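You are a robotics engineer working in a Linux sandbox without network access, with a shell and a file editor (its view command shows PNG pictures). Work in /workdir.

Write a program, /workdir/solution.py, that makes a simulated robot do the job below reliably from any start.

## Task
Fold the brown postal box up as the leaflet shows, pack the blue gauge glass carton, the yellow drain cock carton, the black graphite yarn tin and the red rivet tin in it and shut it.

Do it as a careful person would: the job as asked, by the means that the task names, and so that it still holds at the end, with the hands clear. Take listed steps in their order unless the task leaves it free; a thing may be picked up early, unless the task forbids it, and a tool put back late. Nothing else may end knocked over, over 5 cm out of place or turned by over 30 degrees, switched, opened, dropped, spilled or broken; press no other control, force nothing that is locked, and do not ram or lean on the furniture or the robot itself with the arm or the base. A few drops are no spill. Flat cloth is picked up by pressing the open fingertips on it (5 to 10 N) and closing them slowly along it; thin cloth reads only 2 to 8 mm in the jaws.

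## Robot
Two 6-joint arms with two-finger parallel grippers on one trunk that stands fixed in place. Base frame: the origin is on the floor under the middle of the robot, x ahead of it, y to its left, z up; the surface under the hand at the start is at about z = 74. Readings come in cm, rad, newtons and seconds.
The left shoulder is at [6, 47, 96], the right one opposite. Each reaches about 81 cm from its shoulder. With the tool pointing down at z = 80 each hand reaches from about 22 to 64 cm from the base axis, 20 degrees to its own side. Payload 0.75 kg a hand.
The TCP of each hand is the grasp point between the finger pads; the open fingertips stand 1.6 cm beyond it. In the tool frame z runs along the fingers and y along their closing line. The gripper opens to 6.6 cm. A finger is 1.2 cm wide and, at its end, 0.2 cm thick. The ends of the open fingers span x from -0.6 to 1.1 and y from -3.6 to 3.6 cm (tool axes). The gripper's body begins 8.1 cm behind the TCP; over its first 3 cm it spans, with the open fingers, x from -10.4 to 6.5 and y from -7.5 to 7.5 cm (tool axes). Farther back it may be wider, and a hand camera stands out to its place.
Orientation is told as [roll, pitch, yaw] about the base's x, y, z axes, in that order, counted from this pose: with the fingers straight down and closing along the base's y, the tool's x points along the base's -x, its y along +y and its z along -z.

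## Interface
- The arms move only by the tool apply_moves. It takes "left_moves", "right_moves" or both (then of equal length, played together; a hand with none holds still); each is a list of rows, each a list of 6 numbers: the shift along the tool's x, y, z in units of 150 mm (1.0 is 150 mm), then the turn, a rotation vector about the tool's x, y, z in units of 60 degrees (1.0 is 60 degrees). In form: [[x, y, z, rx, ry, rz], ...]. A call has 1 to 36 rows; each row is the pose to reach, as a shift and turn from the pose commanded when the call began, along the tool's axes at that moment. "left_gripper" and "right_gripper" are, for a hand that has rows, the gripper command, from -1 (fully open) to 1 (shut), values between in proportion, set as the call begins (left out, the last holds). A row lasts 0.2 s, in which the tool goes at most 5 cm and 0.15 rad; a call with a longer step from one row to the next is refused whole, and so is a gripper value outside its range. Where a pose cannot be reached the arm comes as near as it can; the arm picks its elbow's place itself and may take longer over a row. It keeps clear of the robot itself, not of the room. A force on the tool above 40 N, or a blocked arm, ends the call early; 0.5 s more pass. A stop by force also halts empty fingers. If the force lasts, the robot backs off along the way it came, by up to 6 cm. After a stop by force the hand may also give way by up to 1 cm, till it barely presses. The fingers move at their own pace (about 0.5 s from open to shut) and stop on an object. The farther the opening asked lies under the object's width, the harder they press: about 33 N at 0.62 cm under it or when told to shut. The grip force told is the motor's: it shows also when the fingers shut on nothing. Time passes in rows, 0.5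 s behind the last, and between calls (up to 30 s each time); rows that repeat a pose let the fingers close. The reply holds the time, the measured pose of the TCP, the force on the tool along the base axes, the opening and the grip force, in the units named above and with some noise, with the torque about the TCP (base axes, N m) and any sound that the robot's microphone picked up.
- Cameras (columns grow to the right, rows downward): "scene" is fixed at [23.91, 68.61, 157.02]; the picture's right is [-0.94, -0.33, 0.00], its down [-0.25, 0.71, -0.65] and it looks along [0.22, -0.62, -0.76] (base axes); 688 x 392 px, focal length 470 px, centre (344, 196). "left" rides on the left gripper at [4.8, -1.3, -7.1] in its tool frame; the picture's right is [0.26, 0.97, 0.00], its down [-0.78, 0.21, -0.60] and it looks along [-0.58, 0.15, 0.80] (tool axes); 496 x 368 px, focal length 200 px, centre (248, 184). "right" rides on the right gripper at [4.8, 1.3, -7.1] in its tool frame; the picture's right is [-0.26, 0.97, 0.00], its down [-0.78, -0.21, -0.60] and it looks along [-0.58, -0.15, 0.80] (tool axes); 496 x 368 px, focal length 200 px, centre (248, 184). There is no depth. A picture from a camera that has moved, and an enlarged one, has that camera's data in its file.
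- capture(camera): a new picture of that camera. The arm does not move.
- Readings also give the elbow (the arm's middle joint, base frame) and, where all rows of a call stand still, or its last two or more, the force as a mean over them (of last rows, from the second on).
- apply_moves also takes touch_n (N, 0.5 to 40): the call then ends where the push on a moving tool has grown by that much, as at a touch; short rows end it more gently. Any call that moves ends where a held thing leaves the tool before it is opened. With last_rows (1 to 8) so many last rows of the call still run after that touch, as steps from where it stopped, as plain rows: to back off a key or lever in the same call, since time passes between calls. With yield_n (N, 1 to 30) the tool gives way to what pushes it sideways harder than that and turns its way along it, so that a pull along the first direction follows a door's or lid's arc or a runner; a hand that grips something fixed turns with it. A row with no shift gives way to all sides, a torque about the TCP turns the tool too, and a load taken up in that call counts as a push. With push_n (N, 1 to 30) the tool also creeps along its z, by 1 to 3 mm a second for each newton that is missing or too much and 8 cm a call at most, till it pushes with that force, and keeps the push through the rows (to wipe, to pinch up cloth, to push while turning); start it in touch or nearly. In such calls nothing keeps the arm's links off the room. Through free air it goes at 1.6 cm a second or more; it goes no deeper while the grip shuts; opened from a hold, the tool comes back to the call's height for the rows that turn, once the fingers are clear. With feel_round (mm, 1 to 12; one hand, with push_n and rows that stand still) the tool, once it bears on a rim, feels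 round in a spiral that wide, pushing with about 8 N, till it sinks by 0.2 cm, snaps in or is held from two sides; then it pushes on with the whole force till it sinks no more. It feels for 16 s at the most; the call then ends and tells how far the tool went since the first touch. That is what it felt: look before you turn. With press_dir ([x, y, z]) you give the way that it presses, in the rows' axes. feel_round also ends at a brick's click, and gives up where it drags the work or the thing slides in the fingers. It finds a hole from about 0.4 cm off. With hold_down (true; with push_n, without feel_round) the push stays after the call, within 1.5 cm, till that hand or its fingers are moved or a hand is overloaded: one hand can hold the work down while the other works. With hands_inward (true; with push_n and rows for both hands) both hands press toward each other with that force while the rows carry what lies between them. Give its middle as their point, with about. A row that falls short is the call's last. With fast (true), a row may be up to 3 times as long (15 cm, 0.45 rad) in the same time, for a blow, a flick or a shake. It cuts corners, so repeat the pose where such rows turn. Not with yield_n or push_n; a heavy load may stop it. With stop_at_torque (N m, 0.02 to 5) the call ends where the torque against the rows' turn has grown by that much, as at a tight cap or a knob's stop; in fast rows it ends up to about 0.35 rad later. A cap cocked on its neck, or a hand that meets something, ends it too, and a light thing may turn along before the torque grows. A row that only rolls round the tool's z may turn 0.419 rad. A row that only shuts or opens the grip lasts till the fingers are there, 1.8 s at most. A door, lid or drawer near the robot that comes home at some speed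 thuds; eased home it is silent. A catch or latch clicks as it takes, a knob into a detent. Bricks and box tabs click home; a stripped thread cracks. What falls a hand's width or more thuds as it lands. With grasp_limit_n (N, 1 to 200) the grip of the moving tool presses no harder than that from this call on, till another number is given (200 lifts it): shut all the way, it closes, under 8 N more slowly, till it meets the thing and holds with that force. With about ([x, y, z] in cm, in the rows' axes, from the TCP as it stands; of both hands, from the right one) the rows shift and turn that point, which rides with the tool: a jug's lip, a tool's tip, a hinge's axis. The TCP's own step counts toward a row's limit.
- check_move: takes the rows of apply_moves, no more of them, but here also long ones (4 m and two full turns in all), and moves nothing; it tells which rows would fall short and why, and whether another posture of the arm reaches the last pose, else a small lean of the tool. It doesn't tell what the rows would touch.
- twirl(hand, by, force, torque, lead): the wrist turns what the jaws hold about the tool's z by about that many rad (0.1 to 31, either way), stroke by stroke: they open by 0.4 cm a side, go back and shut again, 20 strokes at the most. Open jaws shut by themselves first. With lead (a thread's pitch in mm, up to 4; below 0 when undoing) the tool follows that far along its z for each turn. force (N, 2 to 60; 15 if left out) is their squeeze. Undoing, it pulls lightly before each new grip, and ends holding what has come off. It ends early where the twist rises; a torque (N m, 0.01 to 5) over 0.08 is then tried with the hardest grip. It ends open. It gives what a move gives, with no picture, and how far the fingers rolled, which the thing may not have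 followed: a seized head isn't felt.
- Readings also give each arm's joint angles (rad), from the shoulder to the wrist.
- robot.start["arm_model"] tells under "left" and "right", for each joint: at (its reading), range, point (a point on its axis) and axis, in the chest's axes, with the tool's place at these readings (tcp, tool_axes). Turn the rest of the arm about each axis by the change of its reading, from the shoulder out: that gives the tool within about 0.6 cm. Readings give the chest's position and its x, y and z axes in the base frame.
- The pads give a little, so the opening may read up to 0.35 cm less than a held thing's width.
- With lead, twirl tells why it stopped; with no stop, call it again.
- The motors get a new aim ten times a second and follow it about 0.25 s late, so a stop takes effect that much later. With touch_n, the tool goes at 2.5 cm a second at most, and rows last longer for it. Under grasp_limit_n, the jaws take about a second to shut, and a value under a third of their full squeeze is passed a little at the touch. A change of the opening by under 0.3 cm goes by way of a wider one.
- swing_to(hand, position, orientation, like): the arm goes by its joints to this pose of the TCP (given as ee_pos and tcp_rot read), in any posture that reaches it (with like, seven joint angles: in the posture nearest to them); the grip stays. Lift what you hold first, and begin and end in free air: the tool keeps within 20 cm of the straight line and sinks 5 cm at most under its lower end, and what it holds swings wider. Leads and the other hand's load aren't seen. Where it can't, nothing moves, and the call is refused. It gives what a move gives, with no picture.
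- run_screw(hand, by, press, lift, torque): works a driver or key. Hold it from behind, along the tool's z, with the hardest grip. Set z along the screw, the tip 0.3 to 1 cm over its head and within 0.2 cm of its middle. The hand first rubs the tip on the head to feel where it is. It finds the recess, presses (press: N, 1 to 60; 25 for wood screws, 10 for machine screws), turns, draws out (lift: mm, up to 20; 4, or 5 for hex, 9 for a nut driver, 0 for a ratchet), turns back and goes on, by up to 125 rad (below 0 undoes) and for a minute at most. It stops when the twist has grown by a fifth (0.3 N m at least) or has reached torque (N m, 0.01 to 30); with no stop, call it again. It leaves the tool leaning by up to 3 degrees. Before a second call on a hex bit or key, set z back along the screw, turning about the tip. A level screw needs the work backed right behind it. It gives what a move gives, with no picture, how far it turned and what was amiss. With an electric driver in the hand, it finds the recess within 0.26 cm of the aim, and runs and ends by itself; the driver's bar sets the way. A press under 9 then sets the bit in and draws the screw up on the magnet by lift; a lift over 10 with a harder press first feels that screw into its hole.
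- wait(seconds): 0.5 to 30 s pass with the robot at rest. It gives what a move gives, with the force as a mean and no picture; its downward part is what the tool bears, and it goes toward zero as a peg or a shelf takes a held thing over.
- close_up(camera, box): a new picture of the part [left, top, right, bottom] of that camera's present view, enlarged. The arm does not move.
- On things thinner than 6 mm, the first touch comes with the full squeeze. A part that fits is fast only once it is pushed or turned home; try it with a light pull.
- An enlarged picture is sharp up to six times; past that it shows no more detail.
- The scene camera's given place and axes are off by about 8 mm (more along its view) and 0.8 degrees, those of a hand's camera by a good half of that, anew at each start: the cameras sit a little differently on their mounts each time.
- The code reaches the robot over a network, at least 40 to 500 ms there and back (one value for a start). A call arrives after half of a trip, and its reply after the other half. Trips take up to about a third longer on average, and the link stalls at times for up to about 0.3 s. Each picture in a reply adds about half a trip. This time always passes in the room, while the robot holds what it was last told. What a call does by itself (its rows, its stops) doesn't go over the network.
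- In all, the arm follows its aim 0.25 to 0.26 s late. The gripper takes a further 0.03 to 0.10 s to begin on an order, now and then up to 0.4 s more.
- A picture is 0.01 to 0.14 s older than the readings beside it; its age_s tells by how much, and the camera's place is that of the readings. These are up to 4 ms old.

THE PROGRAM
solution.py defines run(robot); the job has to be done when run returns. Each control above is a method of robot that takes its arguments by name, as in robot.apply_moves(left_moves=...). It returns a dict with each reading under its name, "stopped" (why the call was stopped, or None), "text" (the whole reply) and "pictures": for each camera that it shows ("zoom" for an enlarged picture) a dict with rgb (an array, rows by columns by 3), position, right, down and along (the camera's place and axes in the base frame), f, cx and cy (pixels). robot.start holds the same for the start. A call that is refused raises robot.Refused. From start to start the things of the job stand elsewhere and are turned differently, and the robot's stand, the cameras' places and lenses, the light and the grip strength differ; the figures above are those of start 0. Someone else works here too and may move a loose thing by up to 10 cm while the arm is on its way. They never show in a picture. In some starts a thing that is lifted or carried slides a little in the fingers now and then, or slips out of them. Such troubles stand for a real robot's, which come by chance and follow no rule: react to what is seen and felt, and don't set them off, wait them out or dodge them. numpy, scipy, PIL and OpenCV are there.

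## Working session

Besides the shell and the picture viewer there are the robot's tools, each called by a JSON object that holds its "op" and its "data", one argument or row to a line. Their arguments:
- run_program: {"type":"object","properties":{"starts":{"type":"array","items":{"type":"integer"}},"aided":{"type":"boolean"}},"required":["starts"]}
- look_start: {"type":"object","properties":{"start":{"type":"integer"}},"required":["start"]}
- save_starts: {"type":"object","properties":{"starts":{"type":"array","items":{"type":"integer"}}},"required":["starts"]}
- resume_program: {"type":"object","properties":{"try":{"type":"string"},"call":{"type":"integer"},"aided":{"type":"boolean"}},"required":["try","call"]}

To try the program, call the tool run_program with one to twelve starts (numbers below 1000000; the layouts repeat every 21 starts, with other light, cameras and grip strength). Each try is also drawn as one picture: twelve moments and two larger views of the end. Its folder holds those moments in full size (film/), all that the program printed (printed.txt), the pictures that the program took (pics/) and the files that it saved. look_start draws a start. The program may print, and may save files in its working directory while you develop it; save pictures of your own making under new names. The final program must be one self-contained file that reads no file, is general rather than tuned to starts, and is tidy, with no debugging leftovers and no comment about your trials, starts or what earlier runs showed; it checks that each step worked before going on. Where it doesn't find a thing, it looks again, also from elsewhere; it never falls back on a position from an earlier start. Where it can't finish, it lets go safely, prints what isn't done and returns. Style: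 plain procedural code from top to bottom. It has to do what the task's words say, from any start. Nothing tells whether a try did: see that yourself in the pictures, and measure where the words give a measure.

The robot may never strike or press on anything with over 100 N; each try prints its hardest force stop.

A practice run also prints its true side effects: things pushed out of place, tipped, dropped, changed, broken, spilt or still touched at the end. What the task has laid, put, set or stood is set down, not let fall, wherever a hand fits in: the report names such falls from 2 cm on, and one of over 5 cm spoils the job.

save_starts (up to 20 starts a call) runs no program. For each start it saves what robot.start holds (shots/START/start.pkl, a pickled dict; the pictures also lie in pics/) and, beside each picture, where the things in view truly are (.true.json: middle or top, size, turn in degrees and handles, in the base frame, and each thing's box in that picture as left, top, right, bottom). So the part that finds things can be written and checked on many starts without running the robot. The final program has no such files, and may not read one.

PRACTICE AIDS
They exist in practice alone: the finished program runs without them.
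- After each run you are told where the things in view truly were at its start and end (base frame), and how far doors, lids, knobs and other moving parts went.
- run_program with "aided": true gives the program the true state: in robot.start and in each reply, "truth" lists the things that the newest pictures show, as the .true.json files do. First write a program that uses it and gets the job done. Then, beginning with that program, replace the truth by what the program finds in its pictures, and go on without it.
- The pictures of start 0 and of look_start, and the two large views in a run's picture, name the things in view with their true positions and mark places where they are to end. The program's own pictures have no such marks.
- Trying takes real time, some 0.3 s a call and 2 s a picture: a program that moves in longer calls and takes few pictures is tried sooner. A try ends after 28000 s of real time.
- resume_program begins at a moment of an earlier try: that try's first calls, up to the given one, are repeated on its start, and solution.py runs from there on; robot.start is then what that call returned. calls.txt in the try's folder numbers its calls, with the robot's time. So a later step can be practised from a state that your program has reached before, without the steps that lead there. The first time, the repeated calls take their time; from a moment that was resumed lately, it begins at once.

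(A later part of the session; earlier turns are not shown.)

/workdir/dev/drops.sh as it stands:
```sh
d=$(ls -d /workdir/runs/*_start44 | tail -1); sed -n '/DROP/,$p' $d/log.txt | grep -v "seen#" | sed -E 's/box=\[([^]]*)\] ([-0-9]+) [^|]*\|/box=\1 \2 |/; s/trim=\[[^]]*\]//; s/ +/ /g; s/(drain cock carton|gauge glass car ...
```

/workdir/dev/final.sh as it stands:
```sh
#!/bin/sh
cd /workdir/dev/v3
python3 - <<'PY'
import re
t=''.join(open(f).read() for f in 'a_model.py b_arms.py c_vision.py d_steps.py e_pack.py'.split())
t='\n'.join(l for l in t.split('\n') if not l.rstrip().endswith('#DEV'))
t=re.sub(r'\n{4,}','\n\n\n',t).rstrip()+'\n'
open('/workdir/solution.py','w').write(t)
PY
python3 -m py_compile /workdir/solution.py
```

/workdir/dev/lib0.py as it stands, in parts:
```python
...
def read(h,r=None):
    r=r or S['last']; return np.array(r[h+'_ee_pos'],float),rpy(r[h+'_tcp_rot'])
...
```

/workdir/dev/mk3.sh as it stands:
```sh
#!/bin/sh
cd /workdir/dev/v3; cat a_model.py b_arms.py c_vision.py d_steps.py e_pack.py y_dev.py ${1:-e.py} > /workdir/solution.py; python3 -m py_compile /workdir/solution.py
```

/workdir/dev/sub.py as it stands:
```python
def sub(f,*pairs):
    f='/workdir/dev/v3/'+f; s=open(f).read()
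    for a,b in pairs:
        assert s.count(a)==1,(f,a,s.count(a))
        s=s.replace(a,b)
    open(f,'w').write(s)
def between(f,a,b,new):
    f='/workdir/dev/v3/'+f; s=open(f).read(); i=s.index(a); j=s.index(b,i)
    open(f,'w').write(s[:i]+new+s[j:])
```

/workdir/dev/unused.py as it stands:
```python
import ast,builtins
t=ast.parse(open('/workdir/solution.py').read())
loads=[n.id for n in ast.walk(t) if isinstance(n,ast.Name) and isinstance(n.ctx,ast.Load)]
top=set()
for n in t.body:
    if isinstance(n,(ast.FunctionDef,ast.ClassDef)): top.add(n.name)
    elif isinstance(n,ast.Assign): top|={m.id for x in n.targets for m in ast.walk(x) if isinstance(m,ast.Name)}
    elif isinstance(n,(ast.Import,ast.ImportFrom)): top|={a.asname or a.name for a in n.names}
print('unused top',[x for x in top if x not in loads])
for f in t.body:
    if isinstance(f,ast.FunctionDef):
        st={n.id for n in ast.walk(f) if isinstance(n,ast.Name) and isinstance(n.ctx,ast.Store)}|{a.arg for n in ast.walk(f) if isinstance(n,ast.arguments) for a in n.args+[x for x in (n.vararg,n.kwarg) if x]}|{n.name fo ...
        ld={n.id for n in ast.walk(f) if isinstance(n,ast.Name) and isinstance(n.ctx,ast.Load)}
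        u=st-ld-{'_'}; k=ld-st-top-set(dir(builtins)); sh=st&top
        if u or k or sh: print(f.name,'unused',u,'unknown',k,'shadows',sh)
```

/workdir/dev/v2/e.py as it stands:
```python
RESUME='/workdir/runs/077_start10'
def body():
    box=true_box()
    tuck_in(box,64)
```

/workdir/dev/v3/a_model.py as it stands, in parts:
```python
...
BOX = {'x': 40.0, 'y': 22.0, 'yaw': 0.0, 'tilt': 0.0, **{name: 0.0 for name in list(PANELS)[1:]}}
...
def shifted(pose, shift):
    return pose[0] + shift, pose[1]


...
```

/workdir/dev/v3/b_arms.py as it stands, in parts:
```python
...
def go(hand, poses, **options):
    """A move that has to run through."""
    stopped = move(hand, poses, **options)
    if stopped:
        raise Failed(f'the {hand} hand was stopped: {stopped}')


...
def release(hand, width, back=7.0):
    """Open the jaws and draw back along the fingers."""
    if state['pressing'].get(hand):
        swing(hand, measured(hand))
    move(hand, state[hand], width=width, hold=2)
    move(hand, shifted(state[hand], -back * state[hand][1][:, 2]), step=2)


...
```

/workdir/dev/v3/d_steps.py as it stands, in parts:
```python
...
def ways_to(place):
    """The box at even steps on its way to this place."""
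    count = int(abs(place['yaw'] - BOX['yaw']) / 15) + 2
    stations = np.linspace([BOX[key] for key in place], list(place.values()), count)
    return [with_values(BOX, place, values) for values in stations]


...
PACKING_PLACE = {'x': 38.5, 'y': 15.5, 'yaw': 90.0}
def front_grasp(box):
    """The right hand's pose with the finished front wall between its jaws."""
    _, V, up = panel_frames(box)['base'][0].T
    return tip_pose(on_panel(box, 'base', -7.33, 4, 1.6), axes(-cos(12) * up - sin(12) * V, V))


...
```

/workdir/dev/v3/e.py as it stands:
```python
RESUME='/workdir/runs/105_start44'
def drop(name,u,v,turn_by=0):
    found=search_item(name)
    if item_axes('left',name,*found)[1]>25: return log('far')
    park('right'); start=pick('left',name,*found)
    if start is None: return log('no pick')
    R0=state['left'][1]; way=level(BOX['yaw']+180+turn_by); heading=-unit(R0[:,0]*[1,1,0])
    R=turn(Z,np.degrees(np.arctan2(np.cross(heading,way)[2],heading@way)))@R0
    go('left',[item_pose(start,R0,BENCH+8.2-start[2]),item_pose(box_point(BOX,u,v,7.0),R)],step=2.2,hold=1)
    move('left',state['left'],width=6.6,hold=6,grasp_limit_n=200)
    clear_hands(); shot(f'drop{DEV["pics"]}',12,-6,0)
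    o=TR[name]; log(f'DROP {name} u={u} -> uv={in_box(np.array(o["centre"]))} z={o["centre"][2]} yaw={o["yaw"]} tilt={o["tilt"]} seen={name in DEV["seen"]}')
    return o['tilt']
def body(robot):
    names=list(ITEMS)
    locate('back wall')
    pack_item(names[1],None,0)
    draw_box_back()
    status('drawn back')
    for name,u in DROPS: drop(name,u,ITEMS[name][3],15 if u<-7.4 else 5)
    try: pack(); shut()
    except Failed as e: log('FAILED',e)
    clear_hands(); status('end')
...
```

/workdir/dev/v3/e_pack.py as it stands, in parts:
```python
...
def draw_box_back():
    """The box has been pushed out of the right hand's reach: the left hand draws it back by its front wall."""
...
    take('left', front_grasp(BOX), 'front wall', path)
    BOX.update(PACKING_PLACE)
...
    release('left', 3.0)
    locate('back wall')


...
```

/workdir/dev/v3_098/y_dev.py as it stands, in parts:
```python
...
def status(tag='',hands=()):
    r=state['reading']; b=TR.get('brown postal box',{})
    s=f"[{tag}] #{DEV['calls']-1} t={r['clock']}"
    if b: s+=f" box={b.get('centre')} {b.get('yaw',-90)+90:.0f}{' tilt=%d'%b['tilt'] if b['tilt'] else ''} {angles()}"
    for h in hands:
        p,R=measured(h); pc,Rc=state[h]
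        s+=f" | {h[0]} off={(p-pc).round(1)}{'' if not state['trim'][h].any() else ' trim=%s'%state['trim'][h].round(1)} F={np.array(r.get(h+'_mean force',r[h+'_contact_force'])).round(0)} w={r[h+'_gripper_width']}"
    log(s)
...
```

```bash
cd /workdir; sh dev/drops.sh
```

```text
DROP yellow  u=-10 -> uv=[-10.1 4.42] z=77.4 yaw=-92.0 tilt=56 seen=True
 item#90 blue scene 0.53 [43.9 15.6 74.3] 90 err=[-0.3 -0.5 0. ] 1
 item#91 blue left 0.78 [43.7 15.9 74.3] 90 err=[-0.5 -0.2 0. ] 1
 item#92 blue left 0.85 [43.7 15.8 74.3] 90 err=[-0.5 -0.3 0. ] 1
[picked blue ] #433 t=805.0 box=38.7, 16.1, 74.1 89 | l off=[ 0. -0.3 0. ] F=[-4. 3. 4.] w=3.11
 !! IK left [44.59 5.15 99. ] [ 0.83 0.97 0. 0.29 -0. 1.85 -0.41]
 !! short left [-0.32 -0.09 -1.67] 0deg goal [44.59 5.15 99. ] #438
 text ['left hand out of reach, approached as far as the arm can: row 3 (row 3: the arm is stretched; short by 2.3 cm and 0.0 rad)
DROP blue  u=-10.5 -> uv=[-10.59 -6.68] z=78.1 yaw=-77.0 tilt=39 seen=True
 item#94 yellow scene 0.01 [34.1 3.4 75. ] 0 err=[ 0. -2.6 -1.3] -88 tilt=55
 item#95 yellow right 0.15 [34.3 6.9 75. ] 85 err=[ 0.2 0.9 -1.3] -3 tilt=55
 item#96 yellow right 0.00 [ 36. -20. 74.] 90 err=[ 1.9 -26. -2.3] 2 tilt=55
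 item#97 yellow left 0.34 [34. 6.3 75. ] 0 err=[-0.1 0.3 -1.3] -88 tilt=55
 item#98 blue scene 0.14 [47.3 3.1 75. ] 5 err=[ 2.1 -2.2 -2.1] 82 tilt=39
 item#99 blue right 0.25 [45. 7.4 75. ] 90 err=[-0.2 2.1 -2.1] -13 tilt=39
 item#100 blue right 0.00 [ 36. -20. 74.] 90 err=[ -9.2 -25.3 -3.1] -13 tilt=39
 item#101 blue left 0.00 [38. 14. 74.3] 90 err=[-7.2 8.7 -2.8] -13 tilt=39
 item#102 blue right 0.38 [45.2 5.1 75. ] 95 err=[ 0. -0.2 -2.1] -8 tilt=39
 item#103 red scene 0.50 [31.9 -9. 75. ] 90 err=[-0.4 0.2 0.1] 2
 item#104 black scene 0.86 [ 43.7 -10.3 75. ] 90 err=[-0.3 -0.3 0.1] 2
--- yellow  t=867.2
 item#107 yellow left 0.41 [34.4 6. 75. ] 55 err=[ 0.3 0. -1.3] -33 tilt=55
 item#108 yellow left 0.26 [32.7 5.7 75. ] 0 err=[-1.4 -0.3 -1.3] -88 tilt=55
 item#109 yellow scene 0.01 [34.1 3.4 75. ] 0 err=[ 0. -2.6 -1.3] -88 tilt=55
 item#110 yellow right 0.13 [34.3 6.8 75. ] 85 err=[ 0.2 0.8 -1.3] -3 tilt=55
 item#111 yellow right 0.00 [ 36. -20. 74.] 90 err=[ 1.9 -26. -2.3] 2 tilt=55
 item#112 yellow left 0.34 [34. 6.3 75. ] 0 err=[-0.1 0.3 -1.3] -88 tilt=55
 item#115 yellow left 0.41 [34.4 6. 75. ] 55 err=[ 0.3 0. -1.3] -33 tilt=55
 item#116 yellow left 0.26 [32.7 5.6 75. ] 0 err=[-1.4 -0.4 -1.3] -88 tilt=55
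 item#117 yellow scene 0.01 [34.1 3.4 75. ] 0 err=[ 0. -2.6 -1.3] -88 tilt=55
 item#118 yellow right 0.13 [34.4 6.9 75. ] 85 err=[ 0.3 0.9 -1.3] -3 tilt=55
 item#119 yellow right 0.00 [ 36. -20. 74.] 90 err=[ 1.9 -26. -2.3] 2 tilt=55
 item#120 yellow left 0.35 [34. 6.3 75. ] 0 err=[-0.1 0.3 -1.3] -88 tilt=55
 item#123 yellow left 0.41 [34.4 6. 75. ] 55 err=[ 0.3 0. -1.3] -33 tilt=55
 item#124 yellow left 0.24 [32.7 5.6 75. ] 0 err=[-1.4 -0.4 -1.3] -88 tilt=55
 item#125 yellow scene 0.01 [34.1 3.4 75. ] 0 err=[ 0. -2.6 -1.3] -88 tilt=55
 item#126 yellow right 0.15 [34.3 6.8 75. ] 85 err=[ 0.2 0.8 -1.3] -3 tilt=55
 item#127 yellow right 0.00 [ 36. -20. 74.] 90 err=[ 1.9 -26. -2.3] 2 tilt=55
 item#128 yellow left 0.35 [34. 6.3 75. ] 0 err=[-0.1 0.3 -1.3] -88 tilt=55
 item#131 yellow left 0.41 [34.3 5.9 75. ] 55 err=[ 0.2 -0.1 -1.3] -33 tilt=55
 item#132 yellow left 0.28 [32.7 5.7 75. ] 0 err=[-1.4 -0.3 -1.3] -88 tilt=55
 item#133 yellow scene 0.01 [34.1 3.4 75. ] 0 err=[ 0. -2.6 -1.3] -88 tilt=55
 item#134 yellow right 0.16 [34.3 6.9 75. ] 85 err=[ 0.2 0.9 -1.3] -3 tilt=55
 item#135 yellow right 0.00 [ 36. -20. 74.] 90 err=[ 1.9 -26. -2.3] 2 tilt=55
 item#136 yellow left 0.34 [34. 6.3 75. ] 0 err=[-0.1 0.3 -1.3] -88 tilt=55
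 item#139 yellow left 0.41 [34.3 5.9 75. ] 55 err=[ 0.2 -0.1 -1.3] -33 tilt=55
 item#140 yellow left 0.27 [32.7 5.7 75. ] 0 err=[-1.4 -0.3 -1.3] -88 tilt=55
--- blue  t=1021.4
 item#143 blue left 0.26 [44.8 3.6 75. ] 105 err=[-0.4 -1.7 -2.1] 2 tilt=39
 item#144 blue scene 0.14 [47.3 3.1 75. ] 5 err=[ 2.1 -2.2 -2.1] 82 tilt=39
 item#145 blue right 0.25 [45. 7.2 75. ] 90 err=[-0.2 1.9 -2.1] -13 tilt=39
 item#146 blue right 0.00 [ 36. -20. 74.] 90 err=[ -9.2 -25.3 -3.1] -13 tilt=39
 item#147 blue left 0.00 [38. 14. 74.3] 90 err=[-7.2 8.7 -2.8] -13 tilt=39
 item#148 blue right 0.38 [45.2 5.1 75. ] 95 err=[ 0. -0.2 -2.1] -8 tilt=39
 item#151 blue left 0.25 [44.8 3.6 75. ] 105 err=[-0.4 -1.7 -2.1] 2 tilt=39
 item#152 blue scene 0.14 [47.3 3.1 75. ] 5 err=[ 2.1 -2.2 -2.1] 82 tilt=39
 item#153 blue right 0.24 [45. 7.4 75. ] 90 err=[-0.2 2.1 -2.1] -13 tilt=39
 item#154 blue right 0.00 [ 36. -20. 74.] 90 err=[ -9.2 -25.3 -3.1] -13 tilt=39
 item#155 blue left 0.00 [38. 14. 74.3] 90 err=[-7.2 8.7 -2.8] -13 tilt=39
 item#156 blue right 0.38 [45.2 5.1 75. ] 95 err=[ 0. -0.2 -2.1] -8 tilt=39
 item#159 blue left 0.25 [44.8 3.6 75. ] 105 err=[-0.4 -1.7 -2.1] 2 tilt=39
 item#160 blue scene 0.14 [47.3 3.1 75. ] 5 err=[ 2.1 -2.2 -2.1] 82 tilt=39
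 item#161 blue right 0.24 [45. 7.4 75. ] 90 err=[-0.2 2.1 -2.1] -13 tilt=39
 item#162 blue right 0.00 [ 36. -20. 74.] 90 err=[ -9.2 -25.3 -3.1] -13 tilt=39
 item#163 blue left 0.00 [38. 14. 74.3] 90 err=[-7.2 8.7 -2.8] -13 tilt=39
 item#164 blue right 0.38 [45.2 5.1 75. ] 95 err=[ 0. -0.2 -2.1] -8 tilt=39
 item#167 blue left 0.26 [44.8 3.6 75. ] 105 err=[-0.4 -1.7 -2.1] 2 tilt=39
 item#168 blue scene 0.14 [47.3 3.1 75. ] 5 err=[ 2.1 -2.2 -2.1] 82 tilt=39
 item#169 blue right 0.25 [45. 7.4 75. ] 90 err=[-0.2 2.1 -2.1] -13 tilt=39
 item#170 blue right 0.00 [ 36. -20. 74.] 90 err=[ -9.2 -25.3 -3.1] -13 tilt=39
 item#171 blue left 0.00 [38. 14. 74.3] 90 err=[-7.2 8.7 -2.8] -13 tilt=39
 item#172 blue right 0.38 [45.2 5.1 75. ] 95 err=[ 0. -0.2 -2.1] -8 tilt=39
 item#175 blue left 0.26 [44.8 3.6 75. ] 105 err=[-0.4 -1.7 -2.1] 2 tilt=39
--- red  t=1183.1
 item#178 red left 0.86 [31.5 -9. 75. ] 90 err=[-0.8 0.2 0.1] 2
 item#179 red left 0.87 [31.5 -9. 75. ] 90 err=[-0.8 0.2 0.1] 2
[picked red ] #678 t=1200.0 box=38.7, 16.1, 74.1 89 | l off=[ 0. -0.1 -0. ] F=[-1. 2. 4.] w=4.08
[put red ] #681 t=1208.0 box=38.7, 16.1, 74.1 89 | l off=[-0. -0. 0.4] F=[-0. -0. 7.] w=4.08
 item#180 red left 0.90 [38.5 18.9 74.3] 90 err=[-0.5 -0.2 0.1] 32
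--- black  t=1216.1
 spot [31. -3. 75.]
 item#184 black right 0.76 [ 43.7 -10.4 75. ] 90 err=[-0.3 -0.4 0.1] 2
 item#185 black right 0.83 [ 43.7 -10.4 75. ] 90 err=[-0.3 -0.4 0.1] 2
[picked black ] #700 t=1233.4 box=38.7, 16.1, 74.1 89 | r off=[ 0.1 0. -0. ] F=[-7. -7. 3.] w=4.57
[put black ] #703 t=1239.7 box=38.7, 16.1, 74.1 89 | r off=[ 0. -0. 0.2] F=[ 0. -0. 4.] w=4.57
 item#186 black right 0.80 [31.2 -3.1 75. ] 90 err=[-0.2 -0.3 0.1] -71
 item#189 black left 0.53 [30.7 -2.8 75. ] 90 err=[-0.7 0. 0.1] -71
 item#190 black left 0.58 [30.7 -2.8 75. ] 90 err=[-0.7 0. 0.1] -71
[picked black ] #719 t=1261.4 box=38.7, 16.1, 74.1 89 | l off=[ 0.1 -0. -0.2] F=[-1. 2. 4.] w=4.66
[put black ] #722 t=1268.4 box=38.7, 16.1, 74.1 89 | l off=[0.1 0. 0.2] F=[ 2. -2. 4.] w=4.66
 item#191 black left 0.77 [38.4 13.3 74.3] 90 err=[-0.6 -0.2 0.1] -44
--- draw the box away t=1279.2
[carried] #737 t=1289.3 box=40.3, 26.7, 74.2 88 | l off=[ 0.1 -0.1 0.1] F=[-0. -0. 3.] w=0.2
--- yellow  t=1295.4
 item#198 yellow right 0.22 [33.9 6. 75. ] 90 err=[-0.3 -1.2 1. ] 2
 item#199 yellow right 0.00 [ 36. -20. 74.] 90 err=[ 1.8 -27.2 0. ] 2
 item#200 yellow left 0.46 [34. 7.1 74. ] 85 err=[-0.2 -0.1 0. ] -3
 item#203 yellow left 0.71 [33.7 7.1 74. ] 85 err=[-0.5 -0.1 0. ] -3
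 item#204 yellow left 0.76 [33.7 7.1 74. ] 85 err=[-0.5 -0.1 0. ] -3
[picked yellow ] #766 t=1332.0 box=40.3, 26.7, 74.1 88 | l off=[ 0. -0.1 -0.1] F=[-5. 8. 3.] w=3.75
[put yellow ] #769 t=1339.0 box=40.3, 26.7, 74.1 88 | l off=[0. 0. 0.2] F=[1. 0. 5.] w=3.75
 item#205 yellow left 0.69 [33.5 26.8 74.3] 95 err=[-0.4 -0.2 0. ] 5
--- blue  t=1347.0
 item#208 blue right 0.40 [45.1 6.5 74. ] 100 err=[-0.1 0.1 -0.6] 3 tilt=9
 item#211 blue left 0.59 [44.7 5.8 74. ] 95 err=[-0.5 -0.6 -0.6] -2 tilt=9
 item#212 blue left 0.60 [44.6 6.2 74. ] 95 err=[-0.6 -0.2 -0.6] -2 tilt=9
[picked blue ] #793 t=1372.3 box=39.7, 26.7, 74.1 87 | l off=[ 0.1 -0.2 0.2] F=[-1. 2. 4.] w=3.11
[put blue ] #796 t=1379.4 box=39.7, 26.7, 74.1 87 | l off=[0.1 0.1 0.3] F=[ 0. -0. 6.] w=3.11
 item#213 blue left 0.83 [45.4 26.5 74.3] 90 err=[-0.5 -0.3 0. ] 3
--- shut the lid t=1387.6
 !! STOP left #817 stopped in row 10 (left hand): the force on the tool passed its limit at 40 N (the readings are from
FAILED the left hand was stopped: stopped in row 10 (left hand): the force on the tool passed its limit at 40 N (the readings are 
--- shut the lid t=1430.3
[lowered] #835 t=1449.4 box=39.4, 17.4, 74.1 88 | l off=[ 0.3 0.5 -0. ] F=[-2. 5. -2.] w=4.63 | r off=[ 0.2 -0. -0.1] F=[-4. -8. 6
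[pushed] #837 t=1455.0 box=39.5, 17.1, 74.1 88 | l off=[0.4 0.4 0.1] F=[ 0. 3. -3.] w=4.64 | r off=[ 0.3 -0.3 0. ] F=[-11. -16. 6.
[entered] #838 t=1457.4 box=39.5, 17.1, 74.1 88 | l off=[0.4 0.3 0.3] F=[-4. 5. 4.] w=4.59 | r off=[ 0.5 -0.6 -0.5] F=[ 2. -2. 3.]
[home] #840 t=1460.4 box=39.3, 16.8, 74.1 87 | l off=[0.3 0. 0.5] F=[-8. 5. 6.] w=4.59 | r off=[ 0. -0.1 -0.3] F=[ 9. 13. -8.] w=0
[lid pressed] #846 t=1472.9 box=39.3, 16.8, 74.1 87 | l off=[ 0. -0.1 0.2] F=[ 2. -2. 6.] w=0.0
[end] #852 t=1479.5 box=[39.3, 16.8, 74.1] 87 ls=89 lbe=89 rbe=89 wt=88 bw=87 lid=92 llw=88 tf=87
end 1479.5 real=678
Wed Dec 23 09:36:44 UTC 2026
```

```bash
cd /workdir; cat > /tmp/ed.py <<'EOF'
exec(open('/workdir/dev/sub.py').read())
sub('e_pack.py',
("    path = [front_grasp(box) for box in ways_to(PACKING_PLACE)]\n","    path = [shifted(front_grasp(box), 0.6 * Z) for box in ways_to(PACKING_PLACE)]\n"),
("    go('left', path, step=1.3, angle=0.07, hold=1)\n    release('left', 3.0)","    go('left', path + [front_grasp(BOX)], step=1.3, angle=0.07, hold=1)\n    status('drawn', ['left'])  #DEV\n    release('left', 3.0)"))
EOF
python3 /tmp/ed.py; sed -i 's/^DROPS=.*/DROPS=((list(ITEMS)[0],-5.5),(list(ITEMS)[1],-5.0))/' dev/v3/e.py; sh dev/mk3.sh
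```

```text
(no output)
```

{"op": "resume_program", "data": {
  "try": "105_start44",
  "call": 360,
  "aided": true
}}

```text
start 44: the program ran to its end; ended at 1055 s after 234 calls; force stops 1, the hardest at 47 N; side effects: none; picture: runs/109_start44/film.png
truly, at the start (base frame, cm): brown postal box middle [43.5, 25.7, 74.1], turned -75.0 degrees; blue gauge glass carton middle [44.3, -0.8, 76.0], turned -92.0 degrees; brown postal box inside top [43.7, 25.7, 74.3], turned -75.0 degrees; yellow drain cock carton middle [32.6, 0.0, 76.0], turned -92.0 degrees; black graphite yarn tin middle [44.0, -10.0, 75.9], turned -92.0 degrees; red rivet tin middle [32.3, -9.2, 75.9], turned -92.0 degrees; order board middle [38.0, -4.4, 74.5], turned -92.0 degrees; brown postal box right front ear middle [37.0, 10.9, 74.1], turned to -0.0 degrees (shut 90.0, open 0.0); brown postal box front wall middle [33.8, 23.0, 74.1], turned to -0.0 degrees (shut 90.0, open 0.0); brown postal box wall top middle [31.2, 22.3, 74.1], turned to -0.0 degrees (shut 90.0, open 0.0); brown postal box left front ear middle [30.3, 35.1, 74.1], turned to -0.0 degrees (shut 90.0, open 0.0); brown postal box inner wall middle [28.6, 21.6, 74.1], turned to -0.0 degrees (shut 90.0, open 0.0); brown postal box left side middle [40.2, 37.8, 74.1], turned to 0.0 degrees (shut 90.0, open 0.0); brown postal box right side middle [46.9, 13.6, 74.1], turned to 0.0 degrees (shut 90.0, open 0.0); brown postal box back wall middle [53.3, 28.4, 74.1], turned to -0.0 degrees (shut 90.0, open 0.0); brown postal box left back ear middle [49.9, 40.5, 74.1], turned to 0.0 degrees (shut 90.0, open 0.0)
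truly, at the end (base frame, cm): brown postal box middle [39.3, 13.0, 74.1], turned 0.0 degrees; brown postal box left back ear middle [31.8, 20.3, 76.6], turned to 90.8 degrees (shut 90.0, open 0.0); order board middle [38.0, -4.4, 74.5], turned -92.0 degrees; brown postal box left lid wing middle [29.5, 13.4, 77.1], turned to 87.7 degrees (shut 90.0, open 0.0); brown postal box left side middle [29.1, 13.0, 76.6], turned to 89.2 degrees (shut 90.0, open 0.0); brown postal box back wall middle [39.3, 20.8, 76.6], turned to 87.5 degrees (shut 90.0, open 0.0); brown postal box lid middle [39.3, 13.7, 78.9], turned to 92.6 degrees (shut 90.0, open 0.0); red club t-shirt middle [54.9, -53.9, 74.2], its own corners (two of the hem, then the upper outer ends) [[31.3, -75.2, 74.2], [26.9, -39.0, 74.3], [64.2, -25.1, 74.3], [70.8, -79.6, 74.3]], the middle of its top edge [77.1, -51.2, 74.2], 100% lying open; brown postal box wall top middle [39.3, 5.7, 79.0], turned to 89.7 degrees (shut 90.0, open 0.0); brown postal box front wall middle [39.3, 5.3, 76.6], turned to 89.4 degrees (shut 90.0, open 0.0); brown postal box inner wall middle [39.3, 6.0, 76.6], turned to 89.5 degrees (shut 90.0, open 0.0); brown postal box lid flap middle [39.3, 6.5, 77.0], turned to 87.1 degrees (shut 90.0, open 0.0); brown postal box right lid wing middle [49.1, 13.5, 77.1], turned to 87.7 degrees (shut 90.0, open 0.0); brown postal box right side middle [49.5, 13.1, 76.6], turned to 89.2 degrees (shut 90.0, open 0.0)
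truly, parts that move: brown postal box right front ear turns from 90 (shut) to 0 (open) degrees: -0 at the start, -0 to 89.6 on the way, 89.6 at the end; brown postal box front wall turns from 90 (shut) to 0 (open) degrees: -0 at the start, -0 to 89.7 on the way, 89.4 at the end; brown postal box wall top turns from 90 (shut) to 0 (open) degrees: -0 at the start, -0 to 90.7 on the way, 89.7 at the end; brown postal box left front ear turns from 90 (shut) to 0 (open) degrees: -0 at the start, -0 to 89.6 on the way, 89.6 at the end; brown postal box inner wall turns from 90 (shut) to 0 (open) degrees: -0 at the start, -0 to 90.2 on the way, 89.5 at the end; brown postal box left side turns from 90 (shut) to 0 (open) degrees: 0 at the start, 0 to 89.3 on the way, 89.2 at the end; brown postal box right side turns from 90 (shut) to 0 (open) degrees: 0 at the start, 0 to 89.4 on the way, 89.2 at the end; brown postal box back wall turns from 90 (shut) to 0 (open) degrees: -0 at the start, -0 to 90.6 on the way, 87.5 at the end
Trying again to pack the yellow drain cock carton: the left hand was stopped: stopped in row 4 (left hand): the force on the tool passed its limit at 47 N (the readings are from after the stop); the commanded pose is now the measured one
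```

```bash
cd /workdir; sh dev/drops.sh | grep -v -E "item#[0-9]+ \w+ \w+ (0\.[012]|-)" | cut -c1-110 | head -60
```

```text
DROP yellow  u=-5.5 -> uv=[-4.04 6.27] z=77.2 yaw=-90.0 tilt=49 seen=True
 item#90 blue scene 0.53 [44. 15.3 74.3] 90 err=[-0.4 -0.5 0. ] 1
 item#91 blue left 0.78 [43.9 15.5 74.3] 90 err=[-0.5 -0.3 0. ] 1
 item#92 blue left 0.84 [43.9 15.5 74.3] 90 err=[-0.5 -0.3 0. ] 1
[picked blue ] #433 t=804.0 box=38.9, 15.7, 74.1 90 | l off=[ 0. -0.3 0.1] F=[-4. 3. 4.] w=3.12
DROP blue  u=-5.0 -> uv=[-3.81 -5.93] z=77.6 yaw=-87.0 tilt=43 seen=True
 item#94 yellow scene 0.48 [32.6 11.6 74.3] 100 err=[-0.2 0.1 -1.8] 10 tilt=49
 item#95 blue scene 0.54 [44.5 11.7 74.3] 105 err=[ 0.1 -0.1 -2.3] 12 tilt=43
 item#96 red scene 0.52 [31.9 -9.1 75. ] 90 err=[-0.4 0.1 0.1] 2
 item#97 black scene 0.86 [ 43.7 -10.3 75. ] 90 err=[-0.3 -0.3 0.1] 2
--- yellow  t=815.0
 item#100 yellow left 0.39 [32.2 11.3 74.3] 85 err=[-0.6 -0.2 -1.8] -5 tilt=49
 item#101 yellow left 0.39 [32.7 8.5 74.3] 0 err=[-0.1 -3. -1.8] -90 tilt=49
 item#102 yellow left 0.43 [33.3 11.3 74.3] 170 err=[ 0.5 -0.2 -1.8] 80 tilt=49
 item#103 yellow left 0.47 [32.6 11. 74.3] 95 err=[-0.2 -0.5 -1.8] 5 tilt=49
 !! short left [-0.13 -1.08 1.33] 2deg goal [32.85 10.96 79.1 ] #458
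 !! STOP left #459 stopped in row 4 (left hand): the force on the tool passed its limit at 47 N (the readings 
FAILED the left hand was stopped: stopped in row 4 (left hand): the force on the tool passed its limit at 47 N
 item#104 yellow scene 0.44 [33.3 9.6 74.3] 100 err=[-0.1 0.1 -2. ] 14 tilt=56
 item#107 yellow left 0.42 [32.8 9.1 74.3] 85 err=[-0.6 -0.4 -2. ] -1 tilt=56
 item#108 yellow left 0.42 [32.6 8.1 75. ] 85 err=[-0.8 -1.4 -1.3] -1 tilt=56
[picked yellow ] #476 t=867.3 box=39.1, 13.2, 74.1 91 | l off=[ 0.1 -0.1 0. ] F=[0. 0. 4.] w=3.74
[put yellow ] #479 t=873.6 box=39.1, 13.2, 74.1 91 | l off=[ 0.2 -0.2 0.7] F=[-0. 1. 11.] w=3.74
 item#109 yellow left 0.74 [33.4 12.3 74.3] 95 err=[-0.5 -0.2 0. ] 0
--- blue  t=881.7
 item#114 blue left 0.43 [44.3 9.1 74.3] 95 err=[-0.2 -0.5 -2.2] 4 tilt=42
 item#115 blue left 0.39 [44. 9.1 74.3] 90 err=[-0.5 -0.5 -2.2] -1 tilt=42
[picked blue ] #498 t=899.0 box=39.2, 13.2, 74.1 91 | l off=[-0.1 -0.1 -0.2] F=[-12. 12. 3.] w=2.94
[put blue ] #501 t=904.8 box=39.2, 13.2, 74.1 91 | l off=[-0. 0.1 0.3] F=[-1. 1. 4.] w=2.94
 item#116 blue left 0.80 [44.8 12.8 74.3] 95 err=[-0.5 -0.3 0. ] 2
--- red  t=913.0
 item#121 red left 0.86 [31.5 -9. 75. ] 90 err=[-0.8 0.2 0.1] 2
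 item#122 red left 0.85 [31.4 -9. 75. ] 90 err=[-0.9 0.2 0.1] 2
[picked red ] #520 t=929.0 box=39.3, 13.2, 74.1 91 | l off=[ 0. -0.1 -0.2] F=[-5. 11. 3.] w=4.08
[put red ] #523 t=936.8 box=39.3, 13.2, 74.1 91 | l off=[ 0. -0. 0.2] F=[ 2. -1. 4.] w=4.11
 item#123 red left 0.90 [38.9 16.1 74.3] 90 err=[-0.6 -0.2 0.1] 26
--- black  t=944.8
 spot [31. -3. 75.]
 item#127 black right 0.77 [ 43.7 -10.4 75. ] 90 err=[-0.3 -0.4 0.1] 2
 item#128 black right 0.82 [ 43.7 -10.4 75. ] 90 err=[-0.3 -0.4 0.1] 2
[picked black ] #542 t=962.5 box=39.3, 13.2, 74.1 91 | r off=[ 0.1 0.1 -0.1] F=[-3. -3. 3.] w=4.59
[put black ] #545 t=968.9 box=39.3, 13.2, 74.1 91 | r off=[-0. 0.1 0.3] F=[1. 1. 4.] w=4.59
 item#129 black right 0.82 [31.3 -3.1 75. ] 90 err=[-0.1 -0.3 0.1] -72
 item#132 black left 0.53 [30.7 -2.9 75. ] 90 err=[-0.7 -0.1 0.1] -72
 item#133 black left 0.58 [30.7 -2.8 75. ] 90 err=[-0.7 -0. 0.1] -72
[picked black ] #561 t=991.0 box=39.3, 13.2, 74.1 91 | l off=[ 0. -0. -0.3] F=[-3. 6. 2.] w=4.59
[put black ] #564 t=997.8 box=39.3, 13.2, 74.1 91 | l off=[0.1 0.1 0.3] F=[ 2. -2. 4.] w=4.59
 item#134 black left 0.80 [39. 10.7 74.3] 90 err=[-0.6 -0.1 0.1] -46
--- shut the lid t=1005.7
[lowered] #577 t=1024.5 box=39.5, 13.4, 74.1 91 | l off=[0.4 0.6 0.1] F=[-2. 5. -4.] w=4.6 | r off=[ 0.2 -0. -
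[pushed] #579 t=1030.2 box=39.4, 13.1, 74.1 90 | l off=[0.4 0.3 0.2] F=[ 0. 4. -3.] w=4.63 | r off=[ 0.2 -0.2 
[entered] #580 t=1032.5 box=39.5, 13.1, 74.1 90 | l off=[0.4 0.1 0.6] F=[-8. 7. 6.] w=4.57 | r off=[ 0.5 -0.4 
[home] #582 t=1035.5 box=39.4, 13.0, 74.1 90 | l off=[0.4 0.1 0.3] F=[-8. 6. 5.] w=4.58 | r off=[ 0.1 -0.1 -0.
[lid pressed] #588 t=1048.0 box=39.3, 13.0, 74.1 90 | l off=[ 0.1 -0.1 0. ] F=[ 3. -4. 5.] w=0.0
[end] #594 t=1054.8 box=[39.3, 13.0, 74.1] 90 ls=89 lbe=91 rbe=91 fw=89 wt=90 iw=90 bw=88 lid=93 llw=88
end 1054.8 real=307
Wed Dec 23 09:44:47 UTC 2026
```

```bash
cd /workdir; cp dev/v3/e.py dev/e_drops.py; : > dev/v3/e.py; sh dev/final.sh; python3 dev/unused.py; grep -c DEV solution.py; awk 'length>120{print FNR": "length}' solution.py; cp solution.py dev/final_2.py
```

```text
unused top ['run']
0
```

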